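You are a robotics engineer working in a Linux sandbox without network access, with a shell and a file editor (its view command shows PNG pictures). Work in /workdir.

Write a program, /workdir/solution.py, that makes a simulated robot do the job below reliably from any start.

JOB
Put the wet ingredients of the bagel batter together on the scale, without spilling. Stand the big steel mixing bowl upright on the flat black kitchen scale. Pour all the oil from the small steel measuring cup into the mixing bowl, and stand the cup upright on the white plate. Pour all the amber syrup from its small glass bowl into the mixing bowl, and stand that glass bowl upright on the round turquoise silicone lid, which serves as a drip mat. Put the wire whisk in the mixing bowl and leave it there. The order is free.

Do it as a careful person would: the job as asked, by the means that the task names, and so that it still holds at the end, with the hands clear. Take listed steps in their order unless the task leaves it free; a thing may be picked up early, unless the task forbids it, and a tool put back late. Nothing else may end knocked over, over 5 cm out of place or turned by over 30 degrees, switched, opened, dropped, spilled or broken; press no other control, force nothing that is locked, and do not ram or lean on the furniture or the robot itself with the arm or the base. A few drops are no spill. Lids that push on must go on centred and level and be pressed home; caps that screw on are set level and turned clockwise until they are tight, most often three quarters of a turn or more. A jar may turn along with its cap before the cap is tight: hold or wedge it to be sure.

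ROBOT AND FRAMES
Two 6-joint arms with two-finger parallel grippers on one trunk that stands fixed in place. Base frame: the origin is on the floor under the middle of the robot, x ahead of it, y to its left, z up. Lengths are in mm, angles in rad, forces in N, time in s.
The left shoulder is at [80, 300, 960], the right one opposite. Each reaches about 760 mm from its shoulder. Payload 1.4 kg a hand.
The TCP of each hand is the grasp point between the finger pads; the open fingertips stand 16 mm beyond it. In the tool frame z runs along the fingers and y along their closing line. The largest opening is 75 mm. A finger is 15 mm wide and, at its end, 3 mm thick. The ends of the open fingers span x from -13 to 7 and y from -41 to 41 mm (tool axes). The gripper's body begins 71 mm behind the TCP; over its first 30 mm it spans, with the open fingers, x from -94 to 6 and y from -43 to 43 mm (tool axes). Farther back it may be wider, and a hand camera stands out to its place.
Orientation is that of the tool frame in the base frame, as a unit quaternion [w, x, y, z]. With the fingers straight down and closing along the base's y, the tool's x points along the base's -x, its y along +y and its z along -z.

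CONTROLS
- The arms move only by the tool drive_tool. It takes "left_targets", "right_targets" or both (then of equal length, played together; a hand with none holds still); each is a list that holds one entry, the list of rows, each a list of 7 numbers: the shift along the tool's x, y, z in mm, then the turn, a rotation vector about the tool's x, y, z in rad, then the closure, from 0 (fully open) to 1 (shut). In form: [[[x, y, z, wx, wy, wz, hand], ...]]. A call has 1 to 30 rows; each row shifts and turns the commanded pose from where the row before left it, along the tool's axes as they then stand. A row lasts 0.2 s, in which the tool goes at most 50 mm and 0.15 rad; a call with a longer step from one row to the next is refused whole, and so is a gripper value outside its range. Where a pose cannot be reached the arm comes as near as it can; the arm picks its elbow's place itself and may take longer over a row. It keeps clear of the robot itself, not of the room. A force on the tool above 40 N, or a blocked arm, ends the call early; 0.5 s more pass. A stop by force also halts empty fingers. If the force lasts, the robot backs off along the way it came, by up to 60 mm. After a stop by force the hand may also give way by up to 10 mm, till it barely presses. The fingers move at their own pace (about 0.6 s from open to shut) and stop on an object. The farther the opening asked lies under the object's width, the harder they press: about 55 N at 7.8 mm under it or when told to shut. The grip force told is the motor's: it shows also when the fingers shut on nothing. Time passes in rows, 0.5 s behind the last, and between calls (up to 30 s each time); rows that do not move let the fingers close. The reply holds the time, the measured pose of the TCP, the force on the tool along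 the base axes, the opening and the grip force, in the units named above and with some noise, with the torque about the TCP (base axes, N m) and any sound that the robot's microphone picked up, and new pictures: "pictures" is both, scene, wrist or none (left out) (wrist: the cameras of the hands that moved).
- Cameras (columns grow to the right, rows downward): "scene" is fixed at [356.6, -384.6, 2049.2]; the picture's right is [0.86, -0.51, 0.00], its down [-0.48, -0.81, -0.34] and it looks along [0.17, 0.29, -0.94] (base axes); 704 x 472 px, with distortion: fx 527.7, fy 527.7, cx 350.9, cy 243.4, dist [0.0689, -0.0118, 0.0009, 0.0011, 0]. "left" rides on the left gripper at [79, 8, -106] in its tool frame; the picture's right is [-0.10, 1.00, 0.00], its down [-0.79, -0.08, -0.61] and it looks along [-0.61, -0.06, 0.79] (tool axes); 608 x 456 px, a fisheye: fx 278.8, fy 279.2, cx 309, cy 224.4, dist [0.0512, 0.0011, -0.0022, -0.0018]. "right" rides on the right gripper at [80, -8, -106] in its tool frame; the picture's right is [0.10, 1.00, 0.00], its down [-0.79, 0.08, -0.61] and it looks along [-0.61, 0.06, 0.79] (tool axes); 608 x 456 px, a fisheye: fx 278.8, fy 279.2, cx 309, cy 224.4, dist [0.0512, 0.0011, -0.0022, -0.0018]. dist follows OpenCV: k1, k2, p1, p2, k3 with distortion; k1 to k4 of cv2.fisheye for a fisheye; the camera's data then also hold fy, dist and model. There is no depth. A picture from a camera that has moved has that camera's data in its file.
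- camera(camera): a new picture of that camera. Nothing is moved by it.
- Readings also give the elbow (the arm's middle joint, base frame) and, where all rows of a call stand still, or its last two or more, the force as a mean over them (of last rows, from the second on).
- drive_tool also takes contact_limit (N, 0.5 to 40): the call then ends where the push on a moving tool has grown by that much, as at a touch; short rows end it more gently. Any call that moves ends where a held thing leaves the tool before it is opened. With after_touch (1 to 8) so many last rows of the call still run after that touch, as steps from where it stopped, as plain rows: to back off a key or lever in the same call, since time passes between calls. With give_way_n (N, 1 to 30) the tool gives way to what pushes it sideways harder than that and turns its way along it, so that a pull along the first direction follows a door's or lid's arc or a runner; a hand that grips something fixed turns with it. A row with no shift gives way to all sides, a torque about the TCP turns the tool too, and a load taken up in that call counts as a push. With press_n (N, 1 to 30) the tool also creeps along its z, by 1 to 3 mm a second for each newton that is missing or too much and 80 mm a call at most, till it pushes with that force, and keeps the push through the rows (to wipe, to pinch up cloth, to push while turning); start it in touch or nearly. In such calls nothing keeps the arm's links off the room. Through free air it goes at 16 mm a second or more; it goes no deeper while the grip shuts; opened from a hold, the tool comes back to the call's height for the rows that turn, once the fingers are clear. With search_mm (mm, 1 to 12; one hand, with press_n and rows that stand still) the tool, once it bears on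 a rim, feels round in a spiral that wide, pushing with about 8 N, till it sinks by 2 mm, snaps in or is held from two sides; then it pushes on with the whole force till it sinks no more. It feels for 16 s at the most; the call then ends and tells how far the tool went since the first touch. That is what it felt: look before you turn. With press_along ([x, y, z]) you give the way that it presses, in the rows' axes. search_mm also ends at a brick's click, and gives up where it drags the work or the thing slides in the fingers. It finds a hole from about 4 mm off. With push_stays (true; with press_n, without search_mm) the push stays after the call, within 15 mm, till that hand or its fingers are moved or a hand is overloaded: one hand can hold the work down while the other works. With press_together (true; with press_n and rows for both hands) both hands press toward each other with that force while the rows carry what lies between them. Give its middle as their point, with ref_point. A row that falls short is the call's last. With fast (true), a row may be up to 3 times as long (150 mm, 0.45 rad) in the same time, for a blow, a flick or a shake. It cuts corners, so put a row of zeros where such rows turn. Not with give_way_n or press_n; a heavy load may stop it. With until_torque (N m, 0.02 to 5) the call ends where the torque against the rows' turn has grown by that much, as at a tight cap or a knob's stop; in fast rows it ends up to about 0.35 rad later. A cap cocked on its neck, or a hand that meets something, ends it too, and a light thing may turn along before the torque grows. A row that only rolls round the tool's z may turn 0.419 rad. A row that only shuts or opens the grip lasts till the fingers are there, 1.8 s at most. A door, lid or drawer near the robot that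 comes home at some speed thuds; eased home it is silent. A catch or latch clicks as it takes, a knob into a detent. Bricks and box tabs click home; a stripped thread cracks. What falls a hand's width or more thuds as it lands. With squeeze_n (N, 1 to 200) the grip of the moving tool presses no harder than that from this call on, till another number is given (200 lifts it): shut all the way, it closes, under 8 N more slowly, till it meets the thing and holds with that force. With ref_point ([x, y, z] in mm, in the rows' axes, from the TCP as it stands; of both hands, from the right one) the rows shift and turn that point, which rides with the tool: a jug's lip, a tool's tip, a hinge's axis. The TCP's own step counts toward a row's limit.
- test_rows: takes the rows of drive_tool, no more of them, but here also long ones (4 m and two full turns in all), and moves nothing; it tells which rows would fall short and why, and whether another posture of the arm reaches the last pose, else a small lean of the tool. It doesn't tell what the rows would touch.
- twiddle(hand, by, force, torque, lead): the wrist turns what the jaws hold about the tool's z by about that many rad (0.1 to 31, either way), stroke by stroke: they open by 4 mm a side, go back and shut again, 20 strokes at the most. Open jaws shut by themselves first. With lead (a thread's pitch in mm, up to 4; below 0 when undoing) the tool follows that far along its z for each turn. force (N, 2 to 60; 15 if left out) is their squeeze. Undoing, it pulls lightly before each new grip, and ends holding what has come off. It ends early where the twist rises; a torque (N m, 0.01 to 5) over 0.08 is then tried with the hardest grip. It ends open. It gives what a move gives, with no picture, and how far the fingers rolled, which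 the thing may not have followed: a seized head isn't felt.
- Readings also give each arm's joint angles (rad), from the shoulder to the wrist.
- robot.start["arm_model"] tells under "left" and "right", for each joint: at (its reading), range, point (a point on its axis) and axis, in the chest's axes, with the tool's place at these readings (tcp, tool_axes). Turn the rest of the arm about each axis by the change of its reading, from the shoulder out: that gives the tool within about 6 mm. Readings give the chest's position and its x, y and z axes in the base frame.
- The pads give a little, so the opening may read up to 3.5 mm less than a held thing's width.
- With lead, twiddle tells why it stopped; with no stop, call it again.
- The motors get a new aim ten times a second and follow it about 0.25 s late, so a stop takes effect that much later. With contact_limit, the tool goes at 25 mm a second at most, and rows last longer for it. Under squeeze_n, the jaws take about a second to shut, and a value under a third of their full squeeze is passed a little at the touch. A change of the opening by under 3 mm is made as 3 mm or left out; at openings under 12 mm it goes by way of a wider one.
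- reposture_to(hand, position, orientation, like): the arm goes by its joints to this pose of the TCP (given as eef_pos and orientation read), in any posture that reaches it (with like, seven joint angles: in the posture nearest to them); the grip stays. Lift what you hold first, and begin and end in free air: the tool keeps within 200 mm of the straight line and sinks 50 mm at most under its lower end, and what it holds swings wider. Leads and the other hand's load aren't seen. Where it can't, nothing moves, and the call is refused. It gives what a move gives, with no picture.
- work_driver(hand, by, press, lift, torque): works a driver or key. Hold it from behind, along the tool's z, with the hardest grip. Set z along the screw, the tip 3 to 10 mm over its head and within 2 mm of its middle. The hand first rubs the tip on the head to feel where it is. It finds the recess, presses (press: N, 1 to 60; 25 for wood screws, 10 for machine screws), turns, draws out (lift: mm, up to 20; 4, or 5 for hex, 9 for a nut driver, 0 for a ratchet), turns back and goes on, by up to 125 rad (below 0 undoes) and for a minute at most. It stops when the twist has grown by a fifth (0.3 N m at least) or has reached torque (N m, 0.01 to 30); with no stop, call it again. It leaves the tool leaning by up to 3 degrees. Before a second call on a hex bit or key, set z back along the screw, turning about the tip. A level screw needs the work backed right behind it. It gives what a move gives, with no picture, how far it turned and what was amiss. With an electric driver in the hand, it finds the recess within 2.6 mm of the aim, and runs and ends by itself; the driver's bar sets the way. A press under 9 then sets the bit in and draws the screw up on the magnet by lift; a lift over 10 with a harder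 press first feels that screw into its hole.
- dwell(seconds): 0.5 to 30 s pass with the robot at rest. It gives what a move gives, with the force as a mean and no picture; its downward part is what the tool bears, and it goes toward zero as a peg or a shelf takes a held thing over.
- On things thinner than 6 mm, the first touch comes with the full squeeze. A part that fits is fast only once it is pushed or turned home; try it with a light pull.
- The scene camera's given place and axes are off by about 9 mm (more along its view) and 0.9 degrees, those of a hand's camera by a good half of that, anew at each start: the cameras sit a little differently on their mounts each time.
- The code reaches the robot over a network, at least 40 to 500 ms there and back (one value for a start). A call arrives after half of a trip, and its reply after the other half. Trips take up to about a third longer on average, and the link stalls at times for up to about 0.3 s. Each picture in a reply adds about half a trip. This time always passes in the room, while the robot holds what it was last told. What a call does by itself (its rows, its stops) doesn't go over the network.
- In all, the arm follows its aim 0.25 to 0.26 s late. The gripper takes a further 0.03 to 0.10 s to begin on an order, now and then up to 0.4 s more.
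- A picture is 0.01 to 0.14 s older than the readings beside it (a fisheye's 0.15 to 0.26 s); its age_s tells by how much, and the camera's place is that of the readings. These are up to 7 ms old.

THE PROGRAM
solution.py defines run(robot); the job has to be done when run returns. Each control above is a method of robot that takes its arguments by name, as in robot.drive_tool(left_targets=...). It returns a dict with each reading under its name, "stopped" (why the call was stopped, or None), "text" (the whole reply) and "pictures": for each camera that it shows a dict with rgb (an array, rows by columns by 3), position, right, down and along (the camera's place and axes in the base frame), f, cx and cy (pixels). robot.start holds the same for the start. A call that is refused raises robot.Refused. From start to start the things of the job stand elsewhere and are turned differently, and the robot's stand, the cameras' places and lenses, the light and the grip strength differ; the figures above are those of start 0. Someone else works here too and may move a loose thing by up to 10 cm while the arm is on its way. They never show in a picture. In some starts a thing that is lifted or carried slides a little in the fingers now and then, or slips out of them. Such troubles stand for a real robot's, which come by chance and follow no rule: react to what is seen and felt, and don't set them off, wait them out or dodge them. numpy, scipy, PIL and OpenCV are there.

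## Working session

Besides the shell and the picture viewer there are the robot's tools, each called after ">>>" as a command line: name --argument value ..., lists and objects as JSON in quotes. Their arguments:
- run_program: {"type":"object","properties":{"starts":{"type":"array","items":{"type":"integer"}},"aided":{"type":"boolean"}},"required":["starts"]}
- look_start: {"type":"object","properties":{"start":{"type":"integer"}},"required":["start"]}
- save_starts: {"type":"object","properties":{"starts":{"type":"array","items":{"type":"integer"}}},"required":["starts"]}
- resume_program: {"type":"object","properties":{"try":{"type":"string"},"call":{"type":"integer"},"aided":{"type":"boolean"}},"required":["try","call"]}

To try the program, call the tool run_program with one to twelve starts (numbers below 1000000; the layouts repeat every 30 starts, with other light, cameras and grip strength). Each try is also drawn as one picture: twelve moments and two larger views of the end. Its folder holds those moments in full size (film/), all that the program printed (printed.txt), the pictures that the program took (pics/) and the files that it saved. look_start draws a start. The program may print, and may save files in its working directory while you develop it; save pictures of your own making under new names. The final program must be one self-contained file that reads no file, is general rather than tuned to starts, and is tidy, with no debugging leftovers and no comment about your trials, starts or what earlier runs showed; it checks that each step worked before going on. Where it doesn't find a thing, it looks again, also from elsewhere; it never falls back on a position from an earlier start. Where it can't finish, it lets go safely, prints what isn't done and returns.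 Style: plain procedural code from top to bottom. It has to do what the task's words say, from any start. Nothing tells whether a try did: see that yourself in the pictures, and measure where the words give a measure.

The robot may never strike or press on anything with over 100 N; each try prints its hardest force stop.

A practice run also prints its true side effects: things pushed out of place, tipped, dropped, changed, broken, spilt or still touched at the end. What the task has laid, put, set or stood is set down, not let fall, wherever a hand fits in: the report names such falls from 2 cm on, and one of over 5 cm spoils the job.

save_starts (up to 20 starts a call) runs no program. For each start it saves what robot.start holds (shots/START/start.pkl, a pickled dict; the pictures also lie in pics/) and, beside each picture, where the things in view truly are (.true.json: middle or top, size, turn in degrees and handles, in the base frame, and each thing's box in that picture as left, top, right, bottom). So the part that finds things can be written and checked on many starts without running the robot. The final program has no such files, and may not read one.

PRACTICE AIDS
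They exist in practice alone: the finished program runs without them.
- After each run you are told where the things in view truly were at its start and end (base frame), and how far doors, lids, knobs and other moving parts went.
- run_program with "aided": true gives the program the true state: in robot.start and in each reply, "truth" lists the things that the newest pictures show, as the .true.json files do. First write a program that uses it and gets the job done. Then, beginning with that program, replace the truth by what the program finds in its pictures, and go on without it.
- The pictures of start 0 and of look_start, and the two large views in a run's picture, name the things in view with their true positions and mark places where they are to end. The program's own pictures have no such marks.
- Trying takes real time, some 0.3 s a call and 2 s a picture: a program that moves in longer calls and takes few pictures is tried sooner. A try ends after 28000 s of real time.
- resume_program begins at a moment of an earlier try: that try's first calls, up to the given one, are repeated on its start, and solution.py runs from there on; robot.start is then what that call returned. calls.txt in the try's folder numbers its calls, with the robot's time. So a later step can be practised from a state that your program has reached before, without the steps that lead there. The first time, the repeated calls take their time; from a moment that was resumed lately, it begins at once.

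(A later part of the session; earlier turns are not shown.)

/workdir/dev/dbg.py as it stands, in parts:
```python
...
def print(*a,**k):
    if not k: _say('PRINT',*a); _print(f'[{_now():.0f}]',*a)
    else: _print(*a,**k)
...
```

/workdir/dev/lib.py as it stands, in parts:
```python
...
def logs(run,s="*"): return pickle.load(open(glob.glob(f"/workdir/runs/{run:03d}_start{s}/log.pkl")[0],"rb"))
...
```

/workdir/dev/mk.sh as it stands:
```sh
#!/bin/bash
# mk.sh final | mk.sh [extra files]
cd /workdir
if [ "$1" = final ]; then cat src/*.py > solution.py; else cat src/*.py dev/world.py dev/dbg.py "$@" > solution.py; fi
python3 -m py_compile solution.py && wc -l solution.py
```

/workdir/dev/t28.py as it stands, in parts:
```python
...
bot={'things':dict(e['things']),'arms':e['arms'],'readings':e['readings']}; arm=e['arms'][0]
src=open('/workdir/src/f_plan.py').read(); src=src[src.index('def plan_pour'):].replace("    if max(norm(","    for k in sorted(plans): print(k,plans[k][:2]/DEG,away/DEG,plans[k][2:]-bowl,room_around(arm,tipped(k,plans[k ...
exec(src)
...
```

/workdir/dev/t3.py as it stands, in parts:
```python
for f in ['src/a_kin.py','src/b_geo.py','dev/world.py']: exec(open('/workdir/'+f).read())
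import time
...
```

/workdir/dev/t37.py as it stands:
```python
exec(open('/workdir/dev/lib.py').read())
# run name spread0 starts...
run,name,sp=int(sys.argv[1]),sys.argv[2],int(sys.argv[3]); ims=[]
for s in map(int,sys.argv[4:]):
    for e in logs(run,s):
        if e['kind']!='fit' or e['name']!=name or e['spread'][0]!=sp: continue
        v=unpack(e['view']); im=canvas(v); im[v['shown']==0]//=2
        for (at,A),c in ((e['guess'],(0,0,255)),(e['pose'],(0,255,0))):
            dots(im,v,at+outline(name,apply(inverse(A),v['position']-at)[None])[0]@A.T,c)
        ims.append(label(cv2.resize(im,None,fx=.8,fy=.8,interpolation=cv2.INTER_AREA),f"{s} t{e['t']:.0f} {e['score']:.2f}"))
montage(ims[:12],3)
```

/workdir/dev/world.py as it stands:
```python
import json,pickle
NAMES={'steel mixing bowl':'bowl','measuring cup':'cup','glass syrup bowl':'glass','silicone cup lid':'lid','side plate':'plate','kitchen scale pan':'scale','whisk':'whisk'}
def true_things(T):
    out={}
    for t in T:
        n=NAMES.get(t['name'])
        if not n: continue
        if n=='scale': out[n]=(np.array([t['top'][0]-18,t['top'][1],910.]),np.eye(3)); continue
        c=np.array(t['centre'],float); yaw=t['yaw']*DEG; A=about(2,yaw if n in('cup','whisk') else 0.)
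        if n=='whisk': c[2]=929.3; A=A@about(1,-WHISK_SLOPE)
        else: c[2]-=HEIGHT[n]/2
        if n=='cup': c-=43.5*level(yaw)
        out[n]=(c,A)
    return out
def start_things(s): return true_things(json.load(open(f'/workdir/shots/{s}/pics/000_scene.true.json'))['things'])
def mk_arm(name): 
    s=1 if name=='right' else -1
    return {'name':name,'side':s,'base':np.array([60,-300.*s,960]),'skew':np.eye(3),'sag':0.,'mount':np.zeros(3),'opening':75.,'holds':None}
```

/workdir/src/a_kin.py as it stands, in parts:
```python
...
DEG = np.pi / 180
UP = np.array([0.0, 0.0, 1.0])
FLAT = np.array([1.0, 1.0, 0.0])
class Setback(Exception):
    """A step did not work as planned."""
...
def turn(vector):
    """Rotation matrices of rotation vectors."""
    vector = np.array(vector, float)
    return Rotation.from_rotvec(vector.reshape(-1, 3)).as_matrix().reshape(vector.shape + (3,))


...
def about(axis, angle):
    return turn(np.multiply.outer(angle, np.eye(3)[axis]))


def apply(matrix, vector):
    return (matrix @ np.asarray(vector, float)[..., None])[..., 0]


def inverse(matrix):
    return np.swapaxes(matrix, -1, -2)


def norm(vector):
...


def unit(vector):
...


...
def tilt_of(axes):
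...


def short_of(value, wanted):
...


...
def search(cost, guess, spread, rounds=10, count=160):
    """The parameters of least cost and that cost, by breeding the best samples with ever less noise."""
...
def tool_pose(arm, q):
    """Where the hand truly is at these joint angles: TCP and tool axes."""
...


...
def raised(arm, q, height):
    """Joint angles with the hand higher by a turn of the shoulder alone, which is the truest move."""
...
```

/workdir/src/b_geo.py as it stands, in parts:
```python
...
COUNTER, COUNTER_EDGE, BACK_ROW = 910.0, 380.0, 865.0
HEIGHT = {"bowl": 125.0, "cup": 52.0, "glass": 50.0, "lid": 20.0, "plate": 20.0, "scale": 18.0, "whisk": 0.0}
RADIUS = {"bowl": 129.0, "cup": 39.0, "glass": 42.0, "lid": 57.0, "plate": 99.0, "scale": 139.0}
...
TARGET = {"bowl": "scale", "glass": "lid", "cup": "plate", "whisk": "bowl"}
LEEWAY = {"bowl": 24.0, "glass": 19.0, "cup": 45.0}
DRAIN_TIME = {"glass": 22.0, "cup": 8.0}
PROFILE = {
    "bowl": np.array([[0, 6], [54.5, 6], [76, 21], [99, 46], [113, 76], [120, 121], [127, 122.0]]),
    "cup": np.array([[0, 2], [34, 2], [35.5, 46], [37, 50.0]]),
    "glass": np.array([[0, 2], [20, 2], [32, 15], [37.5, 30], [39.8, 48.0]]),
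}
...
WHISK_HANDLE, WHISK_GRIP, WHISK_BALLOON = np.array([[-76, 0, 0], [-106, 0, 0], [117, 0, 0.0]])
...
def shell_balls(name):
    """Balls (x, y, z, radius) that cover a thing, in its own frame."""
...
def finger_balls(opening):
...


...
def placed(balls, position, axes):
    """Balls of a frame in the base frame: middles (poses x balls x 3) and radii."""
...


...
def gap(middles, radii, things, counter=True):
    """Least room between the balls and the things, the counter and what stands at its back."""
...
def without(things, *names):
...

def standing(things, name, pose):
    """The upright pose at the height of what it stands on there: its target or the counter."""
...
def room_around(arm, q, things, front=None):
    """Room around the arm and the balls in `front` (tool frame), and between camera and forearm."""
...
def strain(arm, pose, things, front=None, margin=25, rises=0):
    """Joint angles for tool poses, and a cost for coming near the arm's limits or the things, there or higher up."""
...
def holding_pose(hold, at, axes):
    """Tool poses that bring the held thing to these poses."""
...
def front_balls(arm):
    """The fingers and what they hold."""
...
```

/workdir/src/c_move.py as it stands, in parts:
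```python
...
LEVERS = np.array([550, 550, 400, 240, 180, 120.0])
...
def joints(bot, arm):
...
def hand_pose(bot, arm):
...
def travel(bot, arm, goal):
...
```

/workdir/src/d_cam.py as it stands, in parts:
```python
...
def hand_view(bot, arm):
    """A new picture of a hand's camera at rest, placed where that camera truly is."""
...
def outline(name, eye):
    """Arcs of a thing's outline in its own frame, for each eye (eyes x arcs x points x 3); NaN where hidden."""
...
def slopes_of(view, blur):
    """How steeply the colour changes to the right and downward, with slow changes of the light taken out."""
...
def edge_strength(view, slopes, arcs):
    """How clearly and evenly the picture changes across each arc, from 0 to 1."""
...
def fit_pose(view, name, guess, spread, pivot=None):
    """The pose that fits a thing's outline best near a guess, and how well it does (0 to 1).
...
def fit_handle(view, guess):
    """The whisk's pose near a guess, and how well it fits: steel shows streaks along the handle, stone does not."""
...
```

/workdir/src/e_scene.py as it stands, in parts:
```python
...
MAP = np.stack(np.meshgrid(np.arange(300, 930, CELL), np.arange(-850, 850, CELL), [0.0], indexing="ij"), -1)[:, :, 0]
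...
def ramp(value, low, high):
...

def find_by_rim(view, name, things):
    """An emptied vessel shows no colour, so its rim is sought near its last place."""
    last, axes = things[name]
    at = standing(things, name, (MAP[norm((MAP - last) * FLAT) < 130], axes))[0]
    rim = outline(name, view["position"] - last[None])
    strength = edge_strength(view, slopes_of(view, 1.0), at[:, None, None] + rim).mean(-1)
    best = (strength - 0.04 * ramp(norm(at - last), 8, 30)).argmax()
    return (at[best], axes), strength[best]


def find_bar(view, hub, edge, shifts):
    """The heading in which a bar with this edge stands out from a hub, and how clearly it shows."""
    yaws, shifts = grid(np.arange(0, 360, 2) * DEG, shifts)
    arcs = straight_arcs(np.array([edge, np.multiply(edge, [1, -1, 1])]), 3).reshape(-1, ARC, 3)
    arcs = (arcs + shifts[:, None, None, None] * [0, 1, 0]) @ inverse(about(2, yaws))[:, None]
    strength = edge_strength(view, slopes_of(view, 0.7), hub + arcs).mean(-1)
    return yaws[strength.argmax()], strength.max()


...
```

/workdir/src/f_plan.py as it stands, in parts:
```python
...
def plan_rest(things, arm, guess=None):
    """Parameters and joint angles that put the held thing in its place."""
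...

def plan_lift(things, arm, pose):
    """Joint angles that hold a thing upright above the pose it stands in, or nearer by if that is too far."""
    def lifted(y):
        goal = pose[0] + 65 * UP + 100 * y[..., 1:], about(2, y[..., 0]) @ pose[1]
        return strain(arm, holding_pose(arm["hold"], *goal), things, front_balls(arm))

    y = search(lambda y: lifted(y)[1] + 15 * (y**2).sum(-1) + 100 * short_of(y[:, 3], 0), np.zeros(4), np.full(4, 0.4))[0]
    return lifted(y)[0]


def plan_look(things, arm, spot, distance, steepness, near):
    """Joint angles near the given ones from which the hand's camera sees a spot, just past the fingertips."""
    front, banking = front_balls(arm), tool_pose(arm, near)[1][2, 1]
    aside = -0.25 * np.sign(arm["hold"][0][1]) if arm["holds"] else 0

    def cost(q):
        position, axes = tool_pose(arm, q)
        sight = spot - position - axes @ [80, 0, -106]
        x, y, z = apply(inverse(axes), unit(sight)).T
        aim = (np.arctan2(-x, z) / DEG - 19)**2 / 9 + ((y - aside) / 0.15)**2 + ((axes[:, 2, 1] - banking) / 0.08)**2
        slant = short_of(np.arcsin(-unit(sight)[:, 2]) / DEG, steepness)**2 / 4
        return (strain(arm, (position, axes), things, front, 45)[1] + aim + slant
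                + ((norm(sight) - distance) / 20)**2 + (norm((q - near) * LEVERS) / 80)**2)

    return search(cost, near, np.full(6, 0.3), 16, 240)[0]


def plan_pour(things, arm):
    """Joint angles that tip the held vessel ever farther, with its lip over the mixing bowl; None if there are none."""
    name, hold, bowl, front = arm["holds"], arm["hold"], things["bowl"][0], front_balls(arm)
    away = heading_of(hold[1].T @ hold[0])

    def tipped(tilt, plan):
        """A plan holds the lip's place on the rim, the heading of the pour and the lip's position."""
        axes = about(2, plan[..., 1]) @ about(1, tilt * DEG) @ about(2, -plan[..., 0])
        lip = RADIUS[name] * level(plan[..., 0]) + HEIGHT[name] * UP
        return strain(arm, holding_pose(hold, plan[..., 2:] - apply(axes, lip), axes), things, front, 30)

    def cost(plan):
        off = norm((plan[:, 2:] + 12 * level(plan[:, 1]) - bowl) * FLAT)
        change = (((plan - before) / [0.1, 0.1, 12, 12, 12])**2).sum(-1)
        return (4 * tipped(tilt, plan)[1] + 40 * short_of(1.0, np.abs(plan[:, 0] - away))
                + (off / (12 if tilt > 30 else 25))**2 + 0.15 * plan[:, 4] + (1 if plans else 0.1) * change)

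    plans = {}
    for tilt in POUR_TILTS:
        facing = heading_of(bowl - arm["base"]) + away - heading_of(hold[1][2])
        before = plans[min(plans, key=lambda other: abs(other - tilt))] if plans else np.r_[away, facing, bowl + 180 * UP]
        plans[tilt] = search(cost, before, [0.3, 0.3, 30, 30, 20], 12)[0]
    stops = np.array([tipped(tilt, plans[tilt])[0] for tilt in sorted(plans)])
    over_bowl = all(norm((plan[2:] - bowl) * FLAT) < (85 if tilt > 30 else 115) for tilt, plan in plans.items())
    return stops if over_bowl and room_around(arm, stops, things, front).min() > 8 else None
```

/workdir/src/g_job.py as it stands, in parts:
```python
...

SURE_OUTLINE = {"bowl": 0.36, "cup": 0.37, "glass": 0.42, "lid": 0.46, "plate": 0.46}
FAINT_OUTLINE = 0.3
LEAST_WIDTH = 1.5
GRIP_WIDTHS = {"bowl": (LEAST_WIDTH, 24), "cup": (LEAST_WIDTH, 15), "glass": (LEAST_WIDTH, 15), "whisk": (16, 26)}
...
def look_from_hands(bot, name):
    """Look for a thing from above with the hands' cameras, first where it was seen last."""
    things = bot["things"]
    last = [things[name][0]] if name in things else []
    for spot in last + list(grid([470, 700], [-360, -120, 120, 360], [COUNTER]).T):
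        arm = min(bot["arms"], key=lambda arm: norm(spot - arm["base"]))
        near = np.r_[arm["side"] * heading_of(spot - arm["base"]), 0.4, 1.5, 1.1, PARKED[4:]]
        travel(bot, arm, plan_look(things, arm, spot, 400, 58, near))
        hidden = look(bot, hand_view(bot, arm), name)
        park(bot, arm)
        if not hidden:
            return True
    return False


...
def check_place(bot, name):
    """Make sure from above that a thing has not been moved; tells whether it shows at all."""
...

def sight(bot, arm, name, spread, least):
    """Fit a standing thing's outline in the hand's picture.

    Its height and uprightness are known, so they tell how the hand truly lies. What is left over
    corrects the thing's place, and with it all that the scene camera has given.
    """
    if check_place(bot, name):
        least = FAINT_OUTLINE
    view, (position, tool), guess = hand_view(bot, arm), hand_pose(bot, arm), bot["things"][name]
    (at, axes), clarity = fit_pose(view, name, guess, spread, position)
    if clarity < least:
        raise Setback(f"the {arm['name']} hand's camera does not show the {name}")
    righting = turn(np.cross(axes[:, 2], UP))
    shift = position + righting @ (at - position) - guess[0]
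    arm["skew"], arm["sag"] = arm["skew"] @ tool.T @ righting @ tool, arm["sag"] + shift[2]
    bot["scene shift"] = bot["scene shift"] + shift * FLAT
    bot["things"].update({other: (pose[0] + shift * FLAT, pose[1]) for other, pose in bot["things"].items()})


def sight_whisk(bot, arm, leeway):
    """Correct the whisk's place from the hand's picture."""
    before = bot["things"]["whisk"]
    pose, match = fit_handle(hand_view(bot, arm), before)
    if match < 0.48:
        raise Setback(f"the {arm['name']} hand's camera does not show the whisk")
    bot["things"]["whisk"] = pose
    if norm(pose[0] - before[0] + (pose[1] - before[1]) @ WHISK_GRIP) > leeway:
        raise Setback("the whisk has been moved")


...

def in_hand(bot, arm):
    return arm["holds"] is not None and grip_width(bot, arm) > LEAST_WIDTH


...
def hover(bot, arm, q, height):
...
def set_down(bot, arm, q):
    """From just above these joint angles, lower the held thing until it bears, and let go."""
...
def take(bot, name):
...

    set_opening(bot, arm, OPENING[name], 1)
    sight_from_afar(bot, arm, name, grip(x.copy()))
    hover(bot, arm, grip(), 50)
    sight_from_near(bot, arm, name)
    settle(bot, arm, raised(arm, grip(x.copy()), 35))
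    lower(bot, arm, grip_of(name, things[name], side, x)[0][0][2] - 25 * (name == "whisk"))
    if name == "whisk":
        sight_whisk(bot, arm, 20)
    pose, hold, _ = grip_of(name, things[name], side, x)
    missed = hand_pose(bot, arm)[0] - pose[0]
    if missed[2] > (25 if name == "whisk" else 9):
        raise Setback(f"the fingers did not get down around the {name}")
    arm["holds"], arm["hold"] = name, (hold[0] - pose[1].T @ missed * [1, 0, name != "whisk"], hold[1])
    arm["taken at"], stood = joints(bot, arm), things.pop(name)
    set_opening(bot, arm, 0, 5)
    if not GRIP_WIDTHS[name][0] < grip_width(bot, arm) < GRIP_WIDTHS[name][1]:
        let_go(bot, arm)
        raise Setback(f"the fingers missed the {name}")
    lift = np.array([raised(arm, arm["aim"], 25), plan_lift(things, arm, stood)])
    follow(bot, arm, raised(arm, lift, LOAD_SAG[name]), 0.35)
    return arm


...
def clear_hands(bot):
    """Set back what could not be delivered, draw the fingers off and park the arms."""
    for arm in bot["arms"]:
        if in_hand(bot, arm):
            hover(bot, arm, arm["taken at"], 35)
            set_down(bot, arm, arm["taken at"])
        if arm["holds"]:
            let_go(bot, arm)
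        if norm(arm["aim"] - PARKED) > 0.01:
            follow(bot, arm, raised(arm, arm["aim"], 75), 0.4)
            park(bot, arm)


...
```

View /workdir/dev/m0.png

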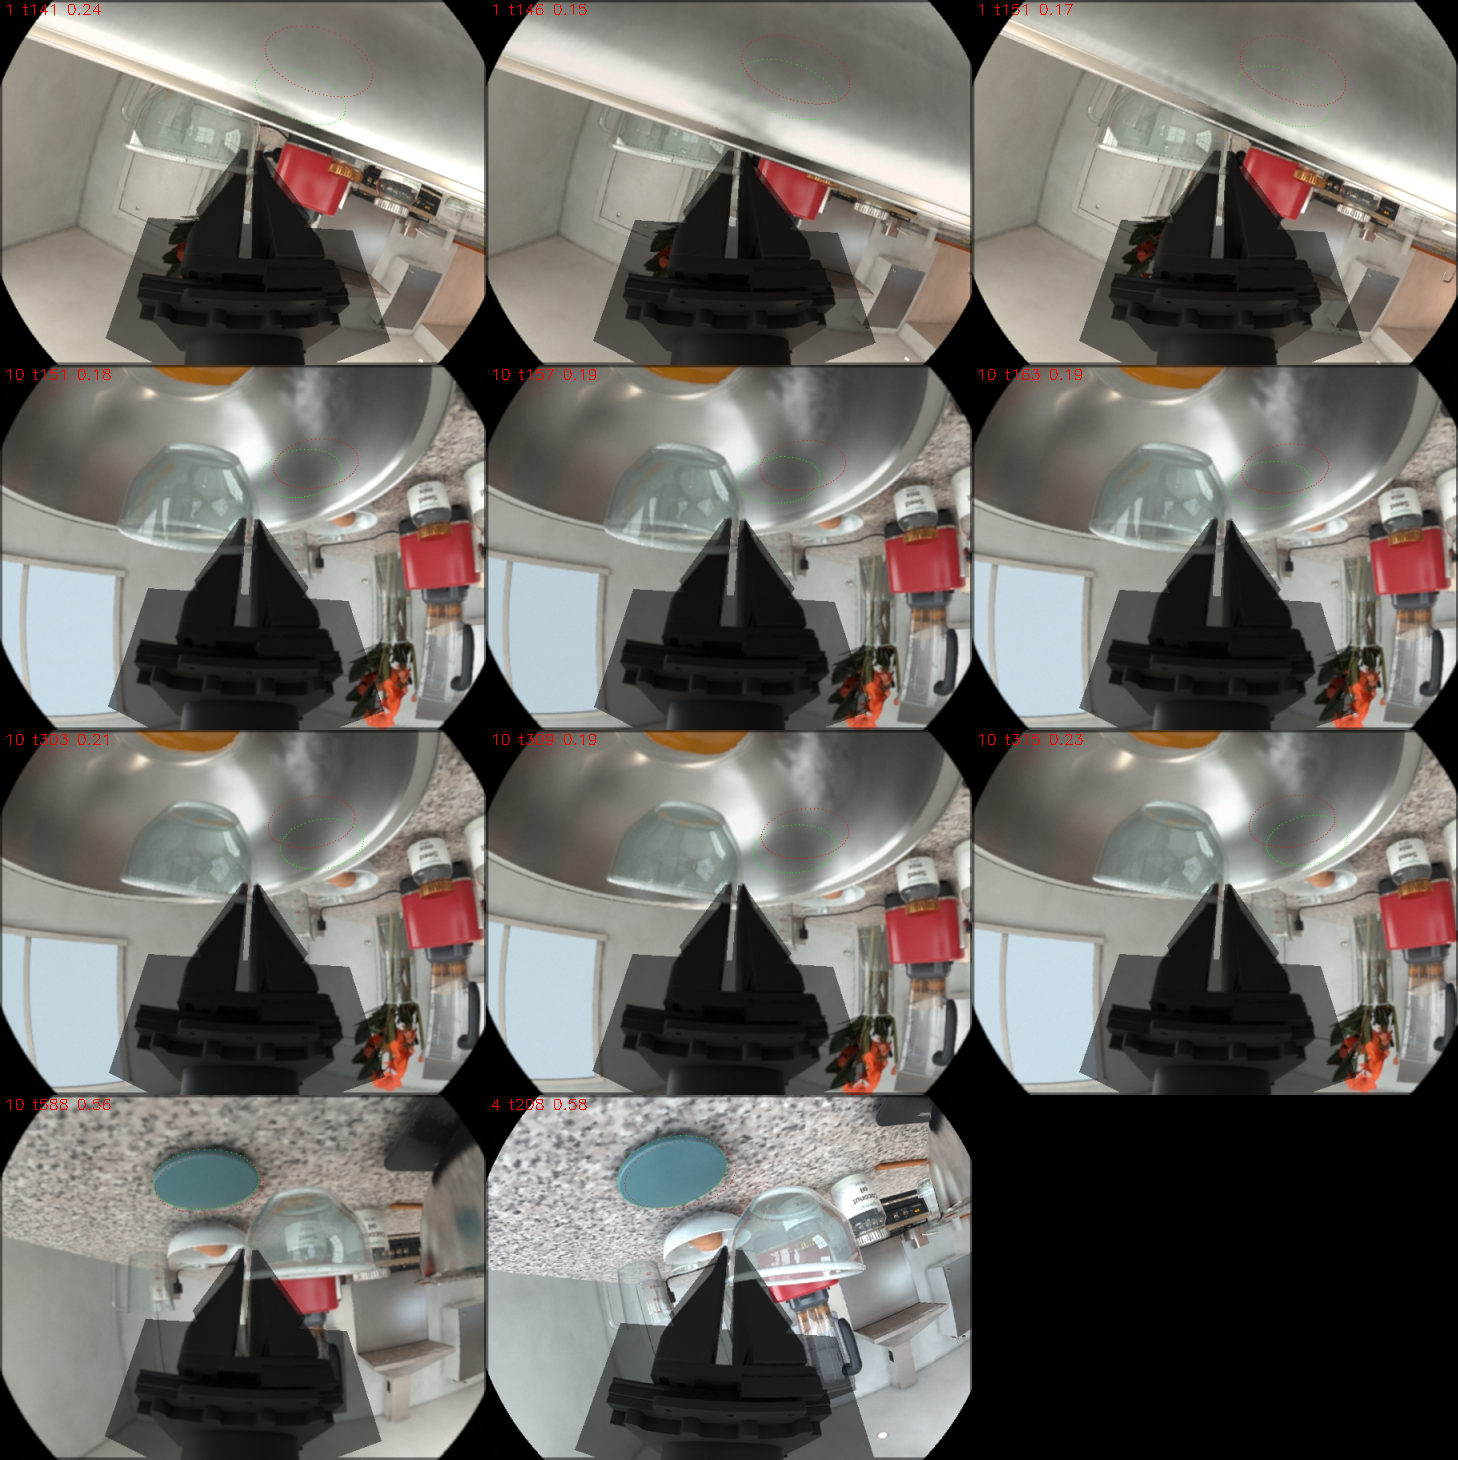

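```bash
cd /workdir; for s in 4 7; do echo == $s; cut -c1-190 runs/015_start$s/dbg.txt | awk '/CHECK/{c=1;next} /find/{if(c)print; c=0; next} /rim/{next} {print}' | grep -v "settle\|PARK\|mount" | head -62; done; python3 dev/t37.py 15 lid 6 10 4 7; cp dev/m0.png dev/m1.png; python3 dev/t37.py 15 plate 6 10 4 7; python3 -c "
import cv2,numpy as np
cv2.imwrite('dev/m0.png',np.vstack([cv2.imread('dev/m1.png'),cv2.imread('dev/m0.png')]))"
```

```text
== 4
[ 16.9] GRIP glass 22.1 right 1 [63. 31. 25. 10.]
[ 16.9] TAKE bowl call 11
[ 16.9] GRIP bowl 0.0 right 1 [120.  32.  -0.  -0.]
[ 43.0]   find radi bowl match 0.71 edge 0.64 at [ 509. -235.  910.] err [ -1. -15.   0.] moved [0. 0. 0.]
[ 44.1]   sight bowl 0.60 shift [-2. 24.  0.] skew [0.2 3.4 1.9] sag -3.8 err [-3.  9.  0.]
[ 52.0]   find radi bowl match 0.68 edge 0.66 at [ 506. -215.  910.] err [-4.  5.  0.] moved [-1. -4.  0.]
[ 63.4]   lower 4 calls, left -0.6 lag 3.0
[ 68.0] PUT right call 28
[ 68.0]   hold bowl 0.58 width 17.4 change [ 14.  14. -12.] [-0.  0. -0.] err before [  9. -10. -19.] after [-13.  -2. -20.] tilt 3->3 {'yaw': -87.0, 'tilt': 5, 'foot_top_z': [975.0, 1129.0]
[ 74.9]   hold bowl 0.63 width 17.4 change [-7. -4.  8.] [-0.  0.  0.] err before [-12.  12.  -7.] after [-1.  8. -6.] tilt 3->3 {'yaw': -103.0, 'tilt': 7, 'foot_top_z': [947.0, 1111.0]}
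[ 84.9]   lower 4 calls, left 5.6 lag -28.3
[ 84.9] LET_GO right call 41
[ 94.5]   ** TRUE MOVE bowl [ -8.  17. -39.] to [619.  61. 928.] {'yaw': -101.0, 'tilt': 0, 'foot_top_z': [928.0, 1053.0]}
[ 94.5] TAKE glass call 46
[ 94.5] GRIP glass 22.6 right 1 [64. 32. 29.  4.]
[113.5]   find radi glass match 1.00 edge 0.68 at [787. -97. 910.] err [-1.  9.  0.] moved [ 2. -1.  0.]
[114.8]   sight glass 0.66 shift [ 1. -2.  0.] skew [ 1.7 -0.2  0.6] sag 7.0 err [-1.  7.  0.]
[123.0]   find radi glass match 0.86 edge 0.70 at [787. -97. 910.] err [-1.  9.  0.] moved [0. 2. 0.]
[124.3]   sight glass 0.44 shift [ 4. -2.  0.] skew [2.4 0.4 0.4] sag 7.2 err [2. 5. 0.]
[137.2]   lower 3 calls, left -9.5 lag -6.0
[143.7] POUR right call 66
[144.4]   hold glass 0.46 width 5.9 change [ 1. -1.  7.] [ 1. -6. -2.] err before [-2.  5.  6.] after [3. 4. 1.] tilt 1->5 {'yaw': 21.0, 'tilt': 8, 'foot_top_z': [951.0, 1018.0]}
[153.4]   find radi bowl match 0.66 edge 0.64 at [622.  68. 928.] err [3. 7. 0.] moved [ 0. -2.  0.]
[199.3] PUT right call 77
[206.8]   find radi lid match 0.99 edge 0.54 at [ 716. -274.  910.] err [ 1. -0.  0.] moved [ 0. -1.  0.]
[207.9]   sight lid 0.58 shift [-3. -1.  0.] skew [0.8 1.8 2.7] sag -2.5 err [-2. -0.  0.]
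[209.2]   hold glass 0.51 width 5.6 change [-6.  2.  5.] [-1. -6. -0.] err before [0. 9. 7.] after [8. 9. 7.] tilt 14->13 {'yaw': 21.0, 'tilt': 13, 'foot_top_z': [996.0, 1071.0]}
[214.2]   find radi lid match 0.64 NONE
[215.2]   sight lid 0.54 shift [2. 1. 0.] skew [1.2 2.3 2.3] sag 0.6 err [-0.  1.  0.]
[216.4]   hold glass 0.50 width 5.6 change [ 1.  2. -1.] [-1.  0.  1.] err before [8. 1. 6.] after [7. 3. 6.] tilt 3->3 {'yaw': 10.0, 'tilt': 4, 'foot_top_z': [952.0, 1010.0]}
[221.6]   lower 2 calls, left 14.8 lag 8.9
[221.6] LET_GO right call 90
[230.6]   ** TRUE MOVE glass [  9.  -4. -26.] to [ 714. -280.  930.] {'yaw': 9.0, 'tilt': 0, 'foot_top_z': [930.0, 980.0]}
[230.6] TAKE cup call 95
[230.6] GRIP cup 2.7 left -1 [-69.  37.   1.   3.]
[252.8]   find radi cup match 1.00 edge 0.47 at [690. 270. 910.] err [ 1. 10.  0.] moved [-0.  3.  0.]
[254.1]   sight cup 0.48 shift [ 7. -7.  0.] skew [-0.2 -4.9  1.2] sag -3.4 err [8. 0. 0.]
[260.3]   find radi cup match 0.96 edge 0.49 at [696. 260. 910.] err [8. 0. 0.] moved [-0.  0.  0.]
[261.7]   sight cup 0.42 shift [ 1. -3.  0.] skew [-0.1 -4.5  1. ] sag -7.0 err [ 9. -3.  0.]
[269.5]   lower 4 calls, left 0.2 lag 9.7
[274.3] POUR left call 110
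[275.1]   hold cup 0.54 width 5.9 change [2. 4. 3.] [-2. -0.  2.] err before [11. -1.  2.] after [11.  3. -1.] tilt 2->4 {'yaw': -5.0, 'tilt': 4, 'foot_top_z': [954.0, 1018.0]}
[284.6]   find radi bowl match 0.53 edge 0.53 at [629.  57. 928.] err [10. -4.  0.] moved [ 1. -2.  0.]
[316.5] PUT left call 121
[326.2]   find radi plate match 0.65 edge 0.66 at [482. 419. 910.] err [2. 4. 0.] moved [1. 0. 0.]
[327.4]   sight plate 0.60 shift [-4.  1.  0.] skew [-0.1 -0.4 -0.7] sag -3.0 err [-4.  4.  0.]
[328.7]   hold cup 0.51 width 5.6 change [ 0. -5.  1.] [ 1. -2. -1.] err before [11. -2.  3.] after [15. -3.  3.] tilt 24->23 {'yaw': 41.0, 'tilt': 22, 'foot_top_z': [984.0, 1085.0]}
[337.0]   find radi plate match 0.68 edge 0.71 at [477. 419. 910.] err [-3.  4.  0.] moved [ 1. -0.  0.]
[338.2]   sight plate 0.45 shift [  9. -12.   0.] skew [-1.  -2.8  0.9] sag -8.0 err [ 5. -8.  0.]
[339.5]   hold cup 0.45 width 5.6 change [-4. -1.  0.] [ 1. -2. -1.] err before [ 17.  -3. -11.] after [20. -4. -8.] tilt 8->9 {'yaw': -6.0, 'tilt': 10, 'foot_top_z': [951.0, 1033.0]}
[348.3]   lower 4 calls, left 7.5 lag 7.0
[348.3] LET_GO left call 139
[356.1]   ** TRUE MOVE cup [ 11. -10. -50.] to [474. 416. 916.] {'yaw': -4.0, 'tilt': 0, 'foot_top_z': [916.0, 968.0]}
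[356.1] TAKE whisk call 144
[356.1] GRIP whisk 11.9 right -1 [ -7.   1. -20.   6.]
[376.5]   handle 0.67 shift [17.  2.] err [-4. -2.]
[382.0]   handle 0.65 shift [11.  0.] err [ 7. -1.]
[389.2]   lower 3 calls, left 20.5 lag 25.4
[390.0]   handle 0.46 shift [-1. -1.] err [ 6. -2.]
[390.0] PRINT Setback: the right hand's camera does not show the whisk
[398.0] TAKE whisk call 159
[398.0] GRIP whisk 11.9 right -1 [-7.  1.  4. -8.]
== 7
[ 18.5] GRIP glass 21.1 right 1 [62. 31. 27.  6.]
[ 18.5] TAKE bowl call 11
[ 18.5] GRIP bowl 0.0 right 1 [89. 33. -0. -0.]
[ 40.5]   find radi bowl match 0.85 edge 0.68 at [ 510. -310.  910.] err [-0. 10.  0.] moved [0. 0. 0.]
[ 42.2]   sight bowl 0.55 shift [11.  8.  0.] skew [-2.2  3.6 -1. ] sag -3.0 err [10. 17.  0.]
[ 51.9]   find radi bowl match 0.80 edge 0.66 at [ 520. -303.  910.] err [10. 17.  0.] moved [-0.  0.  0.]
[ 67.1]   lower 5 calls, left -0.3 lag 6.7
[ 72.3] PUT right call 31
[ 72.3]   hold bowl 0.67 width 6.8 change [-2. 11. 11.] [-0.  0.  0.] err before [ 7.  8. 10.] after [12. 23.  9.] tilt 3->3 {'yaw': -95.0, 'tilt': 9, 'foot_top_z': [940.0, 1109.0]}
[ 81.1]   hold bowl 0.69 width 6.8 change [-1. -0.  2.] [0. 0. 0.] err before [16. 21.  9.] after [18. 21.  9.] tilt 4->4 {'yaw': -94.0, 'tilt': 6, 'foot_top_z': [934.0, 1096.0]}
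[ 90.6]   lower 5 calls, left 12.3 lag 8.3
[ 90.6] LET_GO right call 43
[101.0]   ** TRUE MOVE bowl [  4.  11. -25.] to [628. -48. 928.] {'yaw': -94.0, 'tilt': 0, 'foot_top_z': [928.0, 1053.0]}
[101.0] TAKE glass call 48
[101.0] GRIP glass 29.0 right 1 [55. 31. 31. 12.]
[115.7]   find radi glass match 0.99 edge 0.74 at [ 814. -206.  910.] err [13. 13.  0.] moved [0. 0. 0.]
[117.5]   sight glass 0.65 shift [-4. -9.  0.] skew [-3.5  1.2 -0.4] sag -6.0 err [9. 4. 0.]
[137.5]   find radi glass match 0.95 edge 0.76 at [ 810. -214.  910.] err [9. 5. 0.] moved [0. 1. 0.]
[139.2]   sight glass 0.41 shift [3. 1. 0.] skew [-3.7  0.8 -0.6] sag -9.1 err [12.  5.  0.]
[157.7]   lower 4 calls, left -1.1 lag 1.1
[164.7] POUR right call 79
[165.7]   hold glass 0.43 width 5.8 change [-4.  3.  4.] [-1. -5.  1.] err before [2. 3. 1.] after [8. 4. 3.] tilt 2->3 {'yaw': 8.0, 'tilt': 9, 'foot_top_z': [951.0, 1020.0]}
[177.0]   find radi bowl match 0.77 edge 0.59 at [640. -40. 928.] err [12.  8.  0.] moved [0. 1. 0.]
[224.6] PUT right call 91
[232.8]   find radi lid match 0.98 edge 0.52 at [ 730. -343.  910.] err [10.  7.  0.] moved [-0.  0.  0.]
[234.5]   sight lid 0.61 shift [-7. -2.  0.] skew [-3.5 -1.2 -1.4] sag -14.6 err [3. 4. 0.]
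[236.1]   hold glass 0.51 width 5.5 change [-4. -1.  5.] [ 0. -6. -1.] err before [2. 6. 9.] after [9. 3. 8.] tilt 10->5 {'yaw': 18.0, 'tilt': 4, 'foot_top_z': [993.0, 1051.0]}
[241.1]   find radi lid match 0.75 edge 0.57 at [ 723. -345.  910.] err [3. 5. 0.] moved [-0.  0.  0.]
[242.8]   sight lid 0.58 shift [ 0. -3.  0.] skew [-3.4 -1.6 -1.5] sag -13.1 err [3. 1. 0.]
[244.5]   hold glass 0.51 width 5.5 change [ 0.  1. -1.] [ 0. -0. -0.] err before [13. -0.  7.] after [12.  1.  7.] tilt 5->5 {'yaw': 6.0, 'tilt': 3, 'foot_top_z': [956.0, 1013.0]}
[251.5]   lower 2 calls, left 16.4 lag 12.8
[251.5] LET_GO right call 105
[261.5]   ** TRUE MOVE glass [  3.  -5. -30.] to [ 715. -352.  930.] {'yaw': 6.0, 'tilt': 0, 'foot_top_z': [930.0, 980.0]}
[261.5] TAKE cup call 110
[261.5] GRIP cup 2.7 left -1 [-89.  38.   1.   3.]
[285.1]   find radi cup match 1.00 edge 0.53 at [699. 161. 910.] err [10.  1.  0.] moved [1. 0. 0.]
[287.0]   sight cup 0.49 shift [-6. -6.  0.] skew [ 1.3 -0.4 -1.4] sag 10.5 err [ 3. -5.  0.]
[292.9]   find radi cup match 0.93 edge 0.47 at [693. 156. 910.] err [ 4. -4.  0.] moved [1. 1. 0.]
[294.7]   sight cup 0.45 shift [-1.  2.  0.] skew [ 1.5  0.2 -1.7] sag 7.7 err [ 2. -3.  0.]
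[306.0]   lower 5 calls, left -2.6 lag 7.4
[311.1] POUR left call 127
[312.1]   hold cup 0.48 width 5.5 change [1. 1. 1.] [-1. -2.  1.] err before [ 3. -2.  0.] after [ 3. -1. -1.] tilt 1->2 {'yaw': 0.0, 'tilt': 1, 'foot_top_z': [975.0, 1030.0]}
[323.2]   find radi bowl match 0.82 edge 0.67 at [628. -50. 928.] err [-0. -2.  0.] moved [ 1. -1.  0.]
[356.6] PUT left call 138
[366.3]   find radi plate match 0.92 edge 0.71 at [492. 328. 910.] err [1. 3. 0.] moved [ 0. -0.  0.]
[368.1]   sight plate 0.59 shift [ 2. -2.  0.] skew [ 1.9  0.4 -2.1] sag 5.0 err [3. 1. 0.]
[369.6]   hold cup 0.52 width 5.2 change [-2. -2.  1.] [ 1. -2. -1.] err before [-0.  4.  7.] after [1. 1. 8.] tilt 13->11 {'yaw': -21.0, 'tilt': 12, 'foot_top_z': [976.0, 1065.0]}
[377.5]   find radi plate match 0.68 edge 0.72 at [493. 326. 910.] err [2. 1. 0.] moved [-1. -0.  0.]
[379.2]   sight plate 0.48 shift [-3. -1.  0.] skew [ 1.3  1.1 -1.2] sag 6.6 err [ 0. -0.  0.]
[380.8]   hold cup 0.47 width 5.0 change [ 3.  0. -1.] [-0.  3.  0.] err before [ 5. -1. -2.] after [ 3. -2. -4.] tilt 4->1 {'yaw': 34.0, 'tilt': 2, 'foot_top_z': [950.0, 1008.0]}
[390.6]   lower 4 calls, left 7.2 lag 5.5
[390.6] LET_GO left call 155
[399.4]   ** TRUE MOVE cup [  2.  -1. -37.] to [492. 326. 916.] {'yaw': 34.0, 'tilt': 0, 'foot_top_z': [916.0, 968.0]}
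[399.4] TAKE whisk call 160
[399.4] GRIP whisk 11.5 right -1 [  0.   0. -30.   7.]
[420.5]   handle 0.68 shift [16.  1.] err [6. 6.]
[426.5]   handle 0.61 shift [-6. -3.] err [0. 3.]
[435.4]   lower 4 calls, left 17.9 lag 30.9
[436.4]   handle 0.51 shift [ 2. -4.] err [ 2. -1.]
[442.2] PUT right call 174
[467.8]   find radi bowl match 0.85 edge 0.59 at [628. -54. 928.] err [ 0. -6.  0.] moved [ 3. -1.  0.]
[477.3]   lower 4 calls, left -0.2 lag 1.2
```

View /workdir/dev/m0.png

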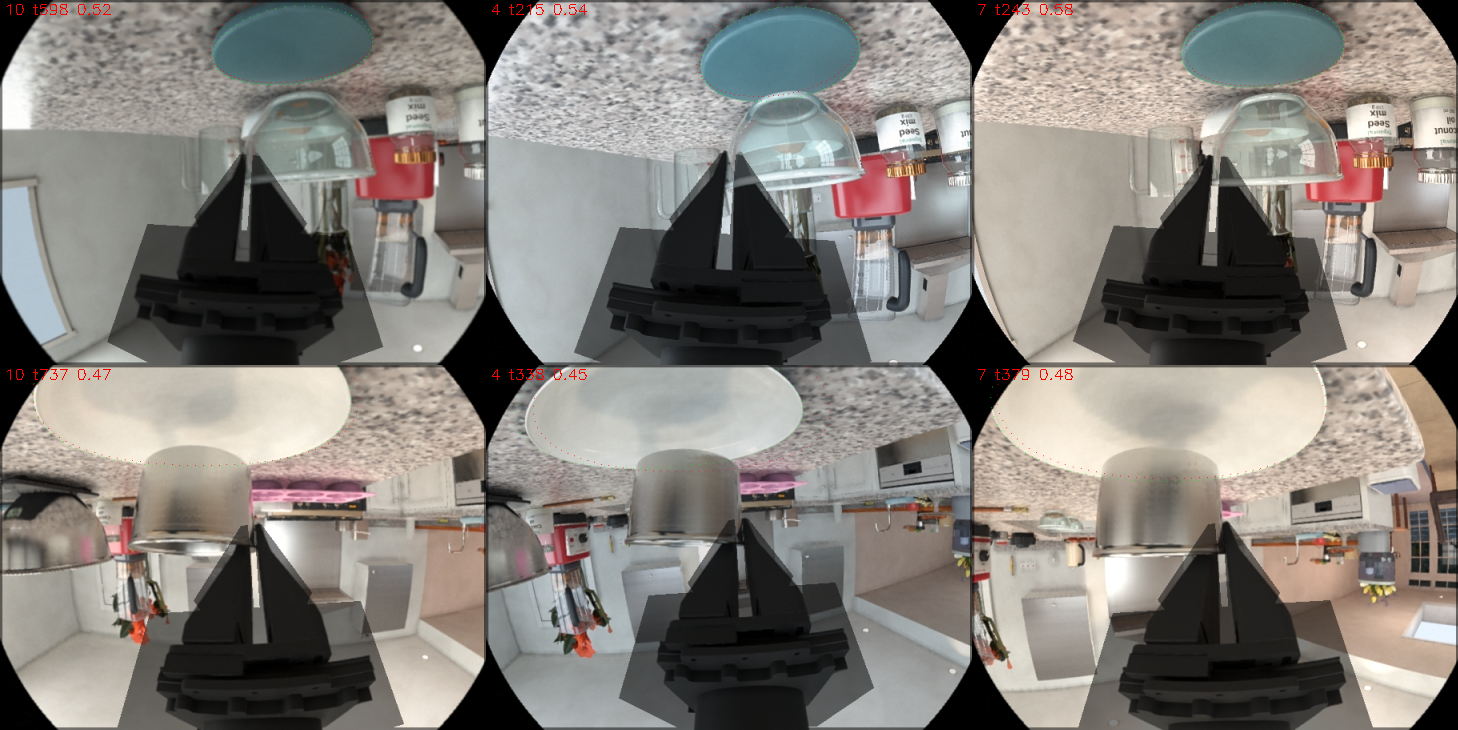

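```bash
cd /workdir; cat > dev/ed.py <<'EOF'
def sub(path, old, new):
    path='/workdir/src/'+path if '/' not in path else path
    s=open(path).read()
    assert s.count(old)==1, (path, old[:60], s.count(old))
    open(path,'w').write(s.replace(old,new))
def cut(path, start, end, new):
    path='/workdir/src/'+path if '/' not in path else path
    s=open(path).read(); i=s.index(start); j=s.index(end,i) if end else len(s)
    open(path,'w').write(s[:i]+new+s[j:])
EOF
python3 - <<'EOF'
exec(open('/workdir/dev/ed.py').read())
cut('f_plan.py','def plan_look','def plan_pour','''def plan_look(things, arm, name, spot, distance, steepness, near):
    """Joint angles near the given ones from which the hand's camera has a free view of a thing at a spot."""
    front, banking = front_balls(arm), tool_pose(arm, near)[1][2, 1]
    aside = -0.25 * np.sign(arm["hold"][0][1]) if arm["holds"] else 0
    shares, in_the_way = np.linspace(0.1, 0.8, 12), without(things, name, "scale", "whisk")

    def cost(q):
        position, axes = tool_pose(arm, q)
        eye = position + axes @ [80, 0, -106]
        sight = spot - eye
        x, y, z = apply(inverse(axes), unit(sight)).T
        aim = (np.arctan2(-x, z) / DEG - 19)**2 / 9 + ((y - aside) / 0.15)**2 + ((axes[:, 2, 1] - banking) / 0.08)**2
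        slant = short_of(np.arcsin(-unit(sight)[:, 2]) / DEG, steepness)**2 / 4
        blocked = short_of(gap(eye[:, None] + shares[:, None] * sight[:, None], 12 + 40 * shares, in_the_way, False), 0)
        return (strain(arm, (position, axes), things, front, 45)[1] + aim + slant + 4 * blocked
                + ((norm(sight) - distance) / 20)**2 + (norm((q - near) * LEVERS) / 80)**2)

    return search(cost, near, np.full(6, 0.3), 16, 240)[0]


''')
sub('g_job.py','plan_look(things, arm, spot, 400','plan_look(things, arm, name, spot, 400')
cut('g_job.py','def sight(bot','def sight_whisk','''def sight(bot, arm, name, spread, least):
    """Fit a standing thing's outline in the hand's picture, after a check from above.

    Its height and uprightness are known, so they tell how the hand truly lies. What is left over
    corrects the thing's place, and with it all that the scene camera has given.
    """
    seen = check_place(bot, name)
    view, (position, tool), guess = hand_view(bot, arm), hand_pose(bot, arm), bot["things"][name]
    (at, axes), clarity = fit_pose(view, name, guess, spread, position)
    if clarity > (FAINT_OUTLINE if seen and name in PROFILE else least):
        righting = turn(np.cross(axes[:, 2], UP))
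        shift = position + righting @ (at - position) - guess[0]
        arm["skew"], arm["sag"] = arm["skew"] @ tool.T @ righting @ tool, arm["sag"] + shift[2]
        bot["scene shift"] = bot["scene shift"] + shift * FLAT
        bot["things"].update({other: (pose[0] + shift * FLAT, pose[1]) for other, pose in bot["things"].items()})
    elif not seen:
        raise Setback(f"the {name} does not show where it was")


''')
cut('g_job.py','def sight_whisk','def in_hand','''def sight_whisk(bot, arm, least, leeway):
    """Correct the whisk's place from the hand's picture."""
    before = bot["things"]["whisk"]
    pose, match = fit_handle(hand_view(bot, arm), before)
    if match < least:
        raise Setback("the whisk does not show where it was")
    bot["things"]["whisk"] = pose
    if norm(pose[0] - before[0] + (pose[1] - before[1]) @ WHISK_GRIP) > leeway:
        raise Setback("the whisk has been moved")


def sight_from_afar(bot, arm, name, q):
    """On the way to these joint angles, stop where the hand's camera shows a thing well, and sight it."""
    things = bot["things"]
    if name == "whisk":
        travel(bot, arm, raised(arm, q, 110))
        sight_whisk(bot, arm, 0.48, np.inf)
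    else:
        top, steepness = things[name][0] + HEIGHT[name] * UP, 54 if name == "bowl" else 33
        travel(bot, arm, plan_look(things, arm, name, top, 150 + 1.3 * RADIUS[name], steepness, raised(arm, q, 90)))
        sight(bot, arm, name, (16, 16, 6, 3, 3, 0), FAR_OUTLINE[name])


def sight_from_near(bot, arm, name):
    """Sight a thing once more from just above it. The mixing bowl is too big for that, and it hides the scale."""
    if name == "whisk":
        sight_whisk(bot, arm, 0.45, 30)
    elif name == "bowl":
        check_place(bot, name)
    elif name != "scale":
        sight(bot, arm, name, (6, 6, 4, 1.5, 1.5, 0), NEAR_OUTLINE[name])


''')
sub('g_job.py','''SURE_OUTLINE = {"bowl": 0.36, "cup": 0.37, "glass": 0.42, "lid": 0.46, "plate": 0.46}
FAINT_OUTLINE = 0.3
''','''FAR_OUTLINE = {"bowl": 0.36, "cup": 0.37, "glass": 0.42, "lid": 0.46, "plate": 0.46}
NEAR_OUTLINE = {"cup": 0.33, "glass": 0.3, "lid": 0.42, "plate": 0.38}
FAINT_OUTLINE = 0.3  # enough for a vessel that the scene camera shows in the same place
''')
sub('g_job.py','sight_whisk(bot, arm, 20)','sight_whisk(bot, arm, 0.33, 20)')
sub('g_job.py','''    arm["taken at"], stood = joints(bot, arm), things.pop(name)
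''','''    arm["taken from"] = things.pop(name)
''')
sub('g_job.py','plan_lift(things, arm, stood)])','plan_aloft(things, arm, arm["taken from"], 65)])')
sub('g_job.py','''            hover(bot, arm, arm["taken at"], 35)
            set_down(bot, arm, arm["taken at"])
''','''            back = plan_aloft(bot["things"], arm, arm["taken from"], 0)
            hover(bot, arm, back, 35)
            set_down(bot, arm, back)
''')
cut('f_plan.py','def plan_lift','def plan_look','''def plan_aloft(things, arm, pose, height):
    """Joint angles that hold a thing upright so high above a pose, or nearer by if that is too far."""
    def lifted(y):
        goal = pose[0] + height * UP + y[..., 1:] * [100, 100, height], about(2, y[..., 0]) @ pose[1]
        q, cost = strain(arm, holding_pose(arm["hold"], *goal), things, finger_balls(12))
        return q, cost + 4 * short_of(gap(*placed(shell_balls(arm["holds"]), *goal), things, False), min(height, 15))

    y = search(lambda y: lifted(y)[1] + 15 * (y**2).sum(-1) + 100 * short_of(y[:, 3], 0), np.zeros(4), np.full(4, 0.4))[0]
    return lifted(y)[0]


''')
cut('e_scene.py','def find_by_rim','def find_bar','''def find_by_rim(view, name, things):
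    """An emptied vessel shows no colour, so its rim is sought; away from its last place it has to be clearer."""
    last, axes = things[name]
    cells = MAP[(norm((MAP - last) * FLAT) < 130) & (MAP[..., 0] < max(BACK_ROW - 20, last[0] + 10))]
    at = standing(things, name, (cells, axes))[0]
    rim = at[:, None, None] + outline(name, view["position"] - last[None])
    clarity = edge_strength(view, slopes_of(view, 1.0), rim).mean(-1) - 0.08 * ramp(norm(at - last), 12, 40)
    return (at[clarity.argmax()], axes), clarity.max()


''')
sub('b_geo.py','LEEWAY = {"bowl": 24.0','LEEWAY = {"bowl": 30.0')
EOF
cat > dev/t38.py <<'EOF'
exec(open('/workdir/dev/lib.py').read())
for s,t in ((1,134),(10,144),(4,199),(7,225)):
    e=min([e for e in logs(15,s) if e['kind']=='scene'],key=lambda e:abs(e['t']-t)); T=e['things']; arm=e['arms'][1]
    q=plan_rest(T,arm)[1]; top=T['lid'][0]+20*UP
    L=plan_look(T,arm,'lid',top,224,33,raised(arm,q,90)); p,A=tool_pose(arm,L); eye=p+A@[80,0,-106]; d=top-eye; sh=np.linspace(.1,.8,12)
    x,y,z=A.T@unit(d)
    print(s,'eye',eye.round(),'dist',norm(d).round(),'steep',round(np.arcsin(-unit(d)[2])/DEG),'aim',round(np.arctan2(-x,z)/DEG),round(y,2),'los',gap(eye+sh[:,None]*d,12+40*sh,{'bowl':T['bowl']},False).round(),'room',room_around(arm,L,T,front_balls(arm)).round(),'tilt',round(tilt_of(A@arm['hold'][1])/DEG),'rest room',room_around(arm,q,T).round())
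EOF
python3 dev/t38.py; dev/mk.sh
```

```text
1 eye [ 551. -316. 1046.] dist 267.0 steep 26 aim 10 -0.08 los 4.0 room 10.0 tilt 5 rest room 19.0
10 eye [ 593. -281. 1028.] dist 222.0 steep 26 aim 13 -0.32 los 5.0 room 8.0 tilt 22 rest room 16.0
4 eye [ 527. -204. 1053.] dist 236.0 steep 32 aim 17 -0.19 los 156.0 room 65.0 tilt 12 rest room 50.0
7 eye [ 529. -288. 1051.] dist 241.0 steep 30 aim 16 -0.22 los 156.0 room 61.0 tilt 13 rest room 38.0
1428 solution.py
```

```bash
cd /workdir; python3 - <<'EOF'
exec(open('/workdir/dev/ed.py').read())
sub('f_plan.py','return (strain(arm, (position, axes), things, front, 45)[1] + aim + slant + 4 * blocked','return (4 * strain(arm, (position, axes), things, front, 40)[1] + aim + slant + 2 * blocked')
EOF
python3 dev/t38.py; dev/mk.sh
```

```text
1 eye [ 583. -290. 1030.] dist 252.0 steep 23 aim 9 -0.36 los 38.0 room 40.0 tilt 15 rest room 19.0
10 eye [ 609. -252. 1038.] dist 240.0 steep 27 aim 12 -0.59 los 19.0 room 39.0 tilt 27 rest room 16.0
4 eye [ 525. -208. 1051.] dist 235.0 steep 31 aim 17 -0.21 los 156.0 room 65.0 tilt 11 rest room 50.0
7 eye [ 528. -287. 1052.] dist 243.0 steep 30 aim 16 -0.22 los 156.0 room 60.0 tilt 13 rest room 38.0
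1428 solution.py
```

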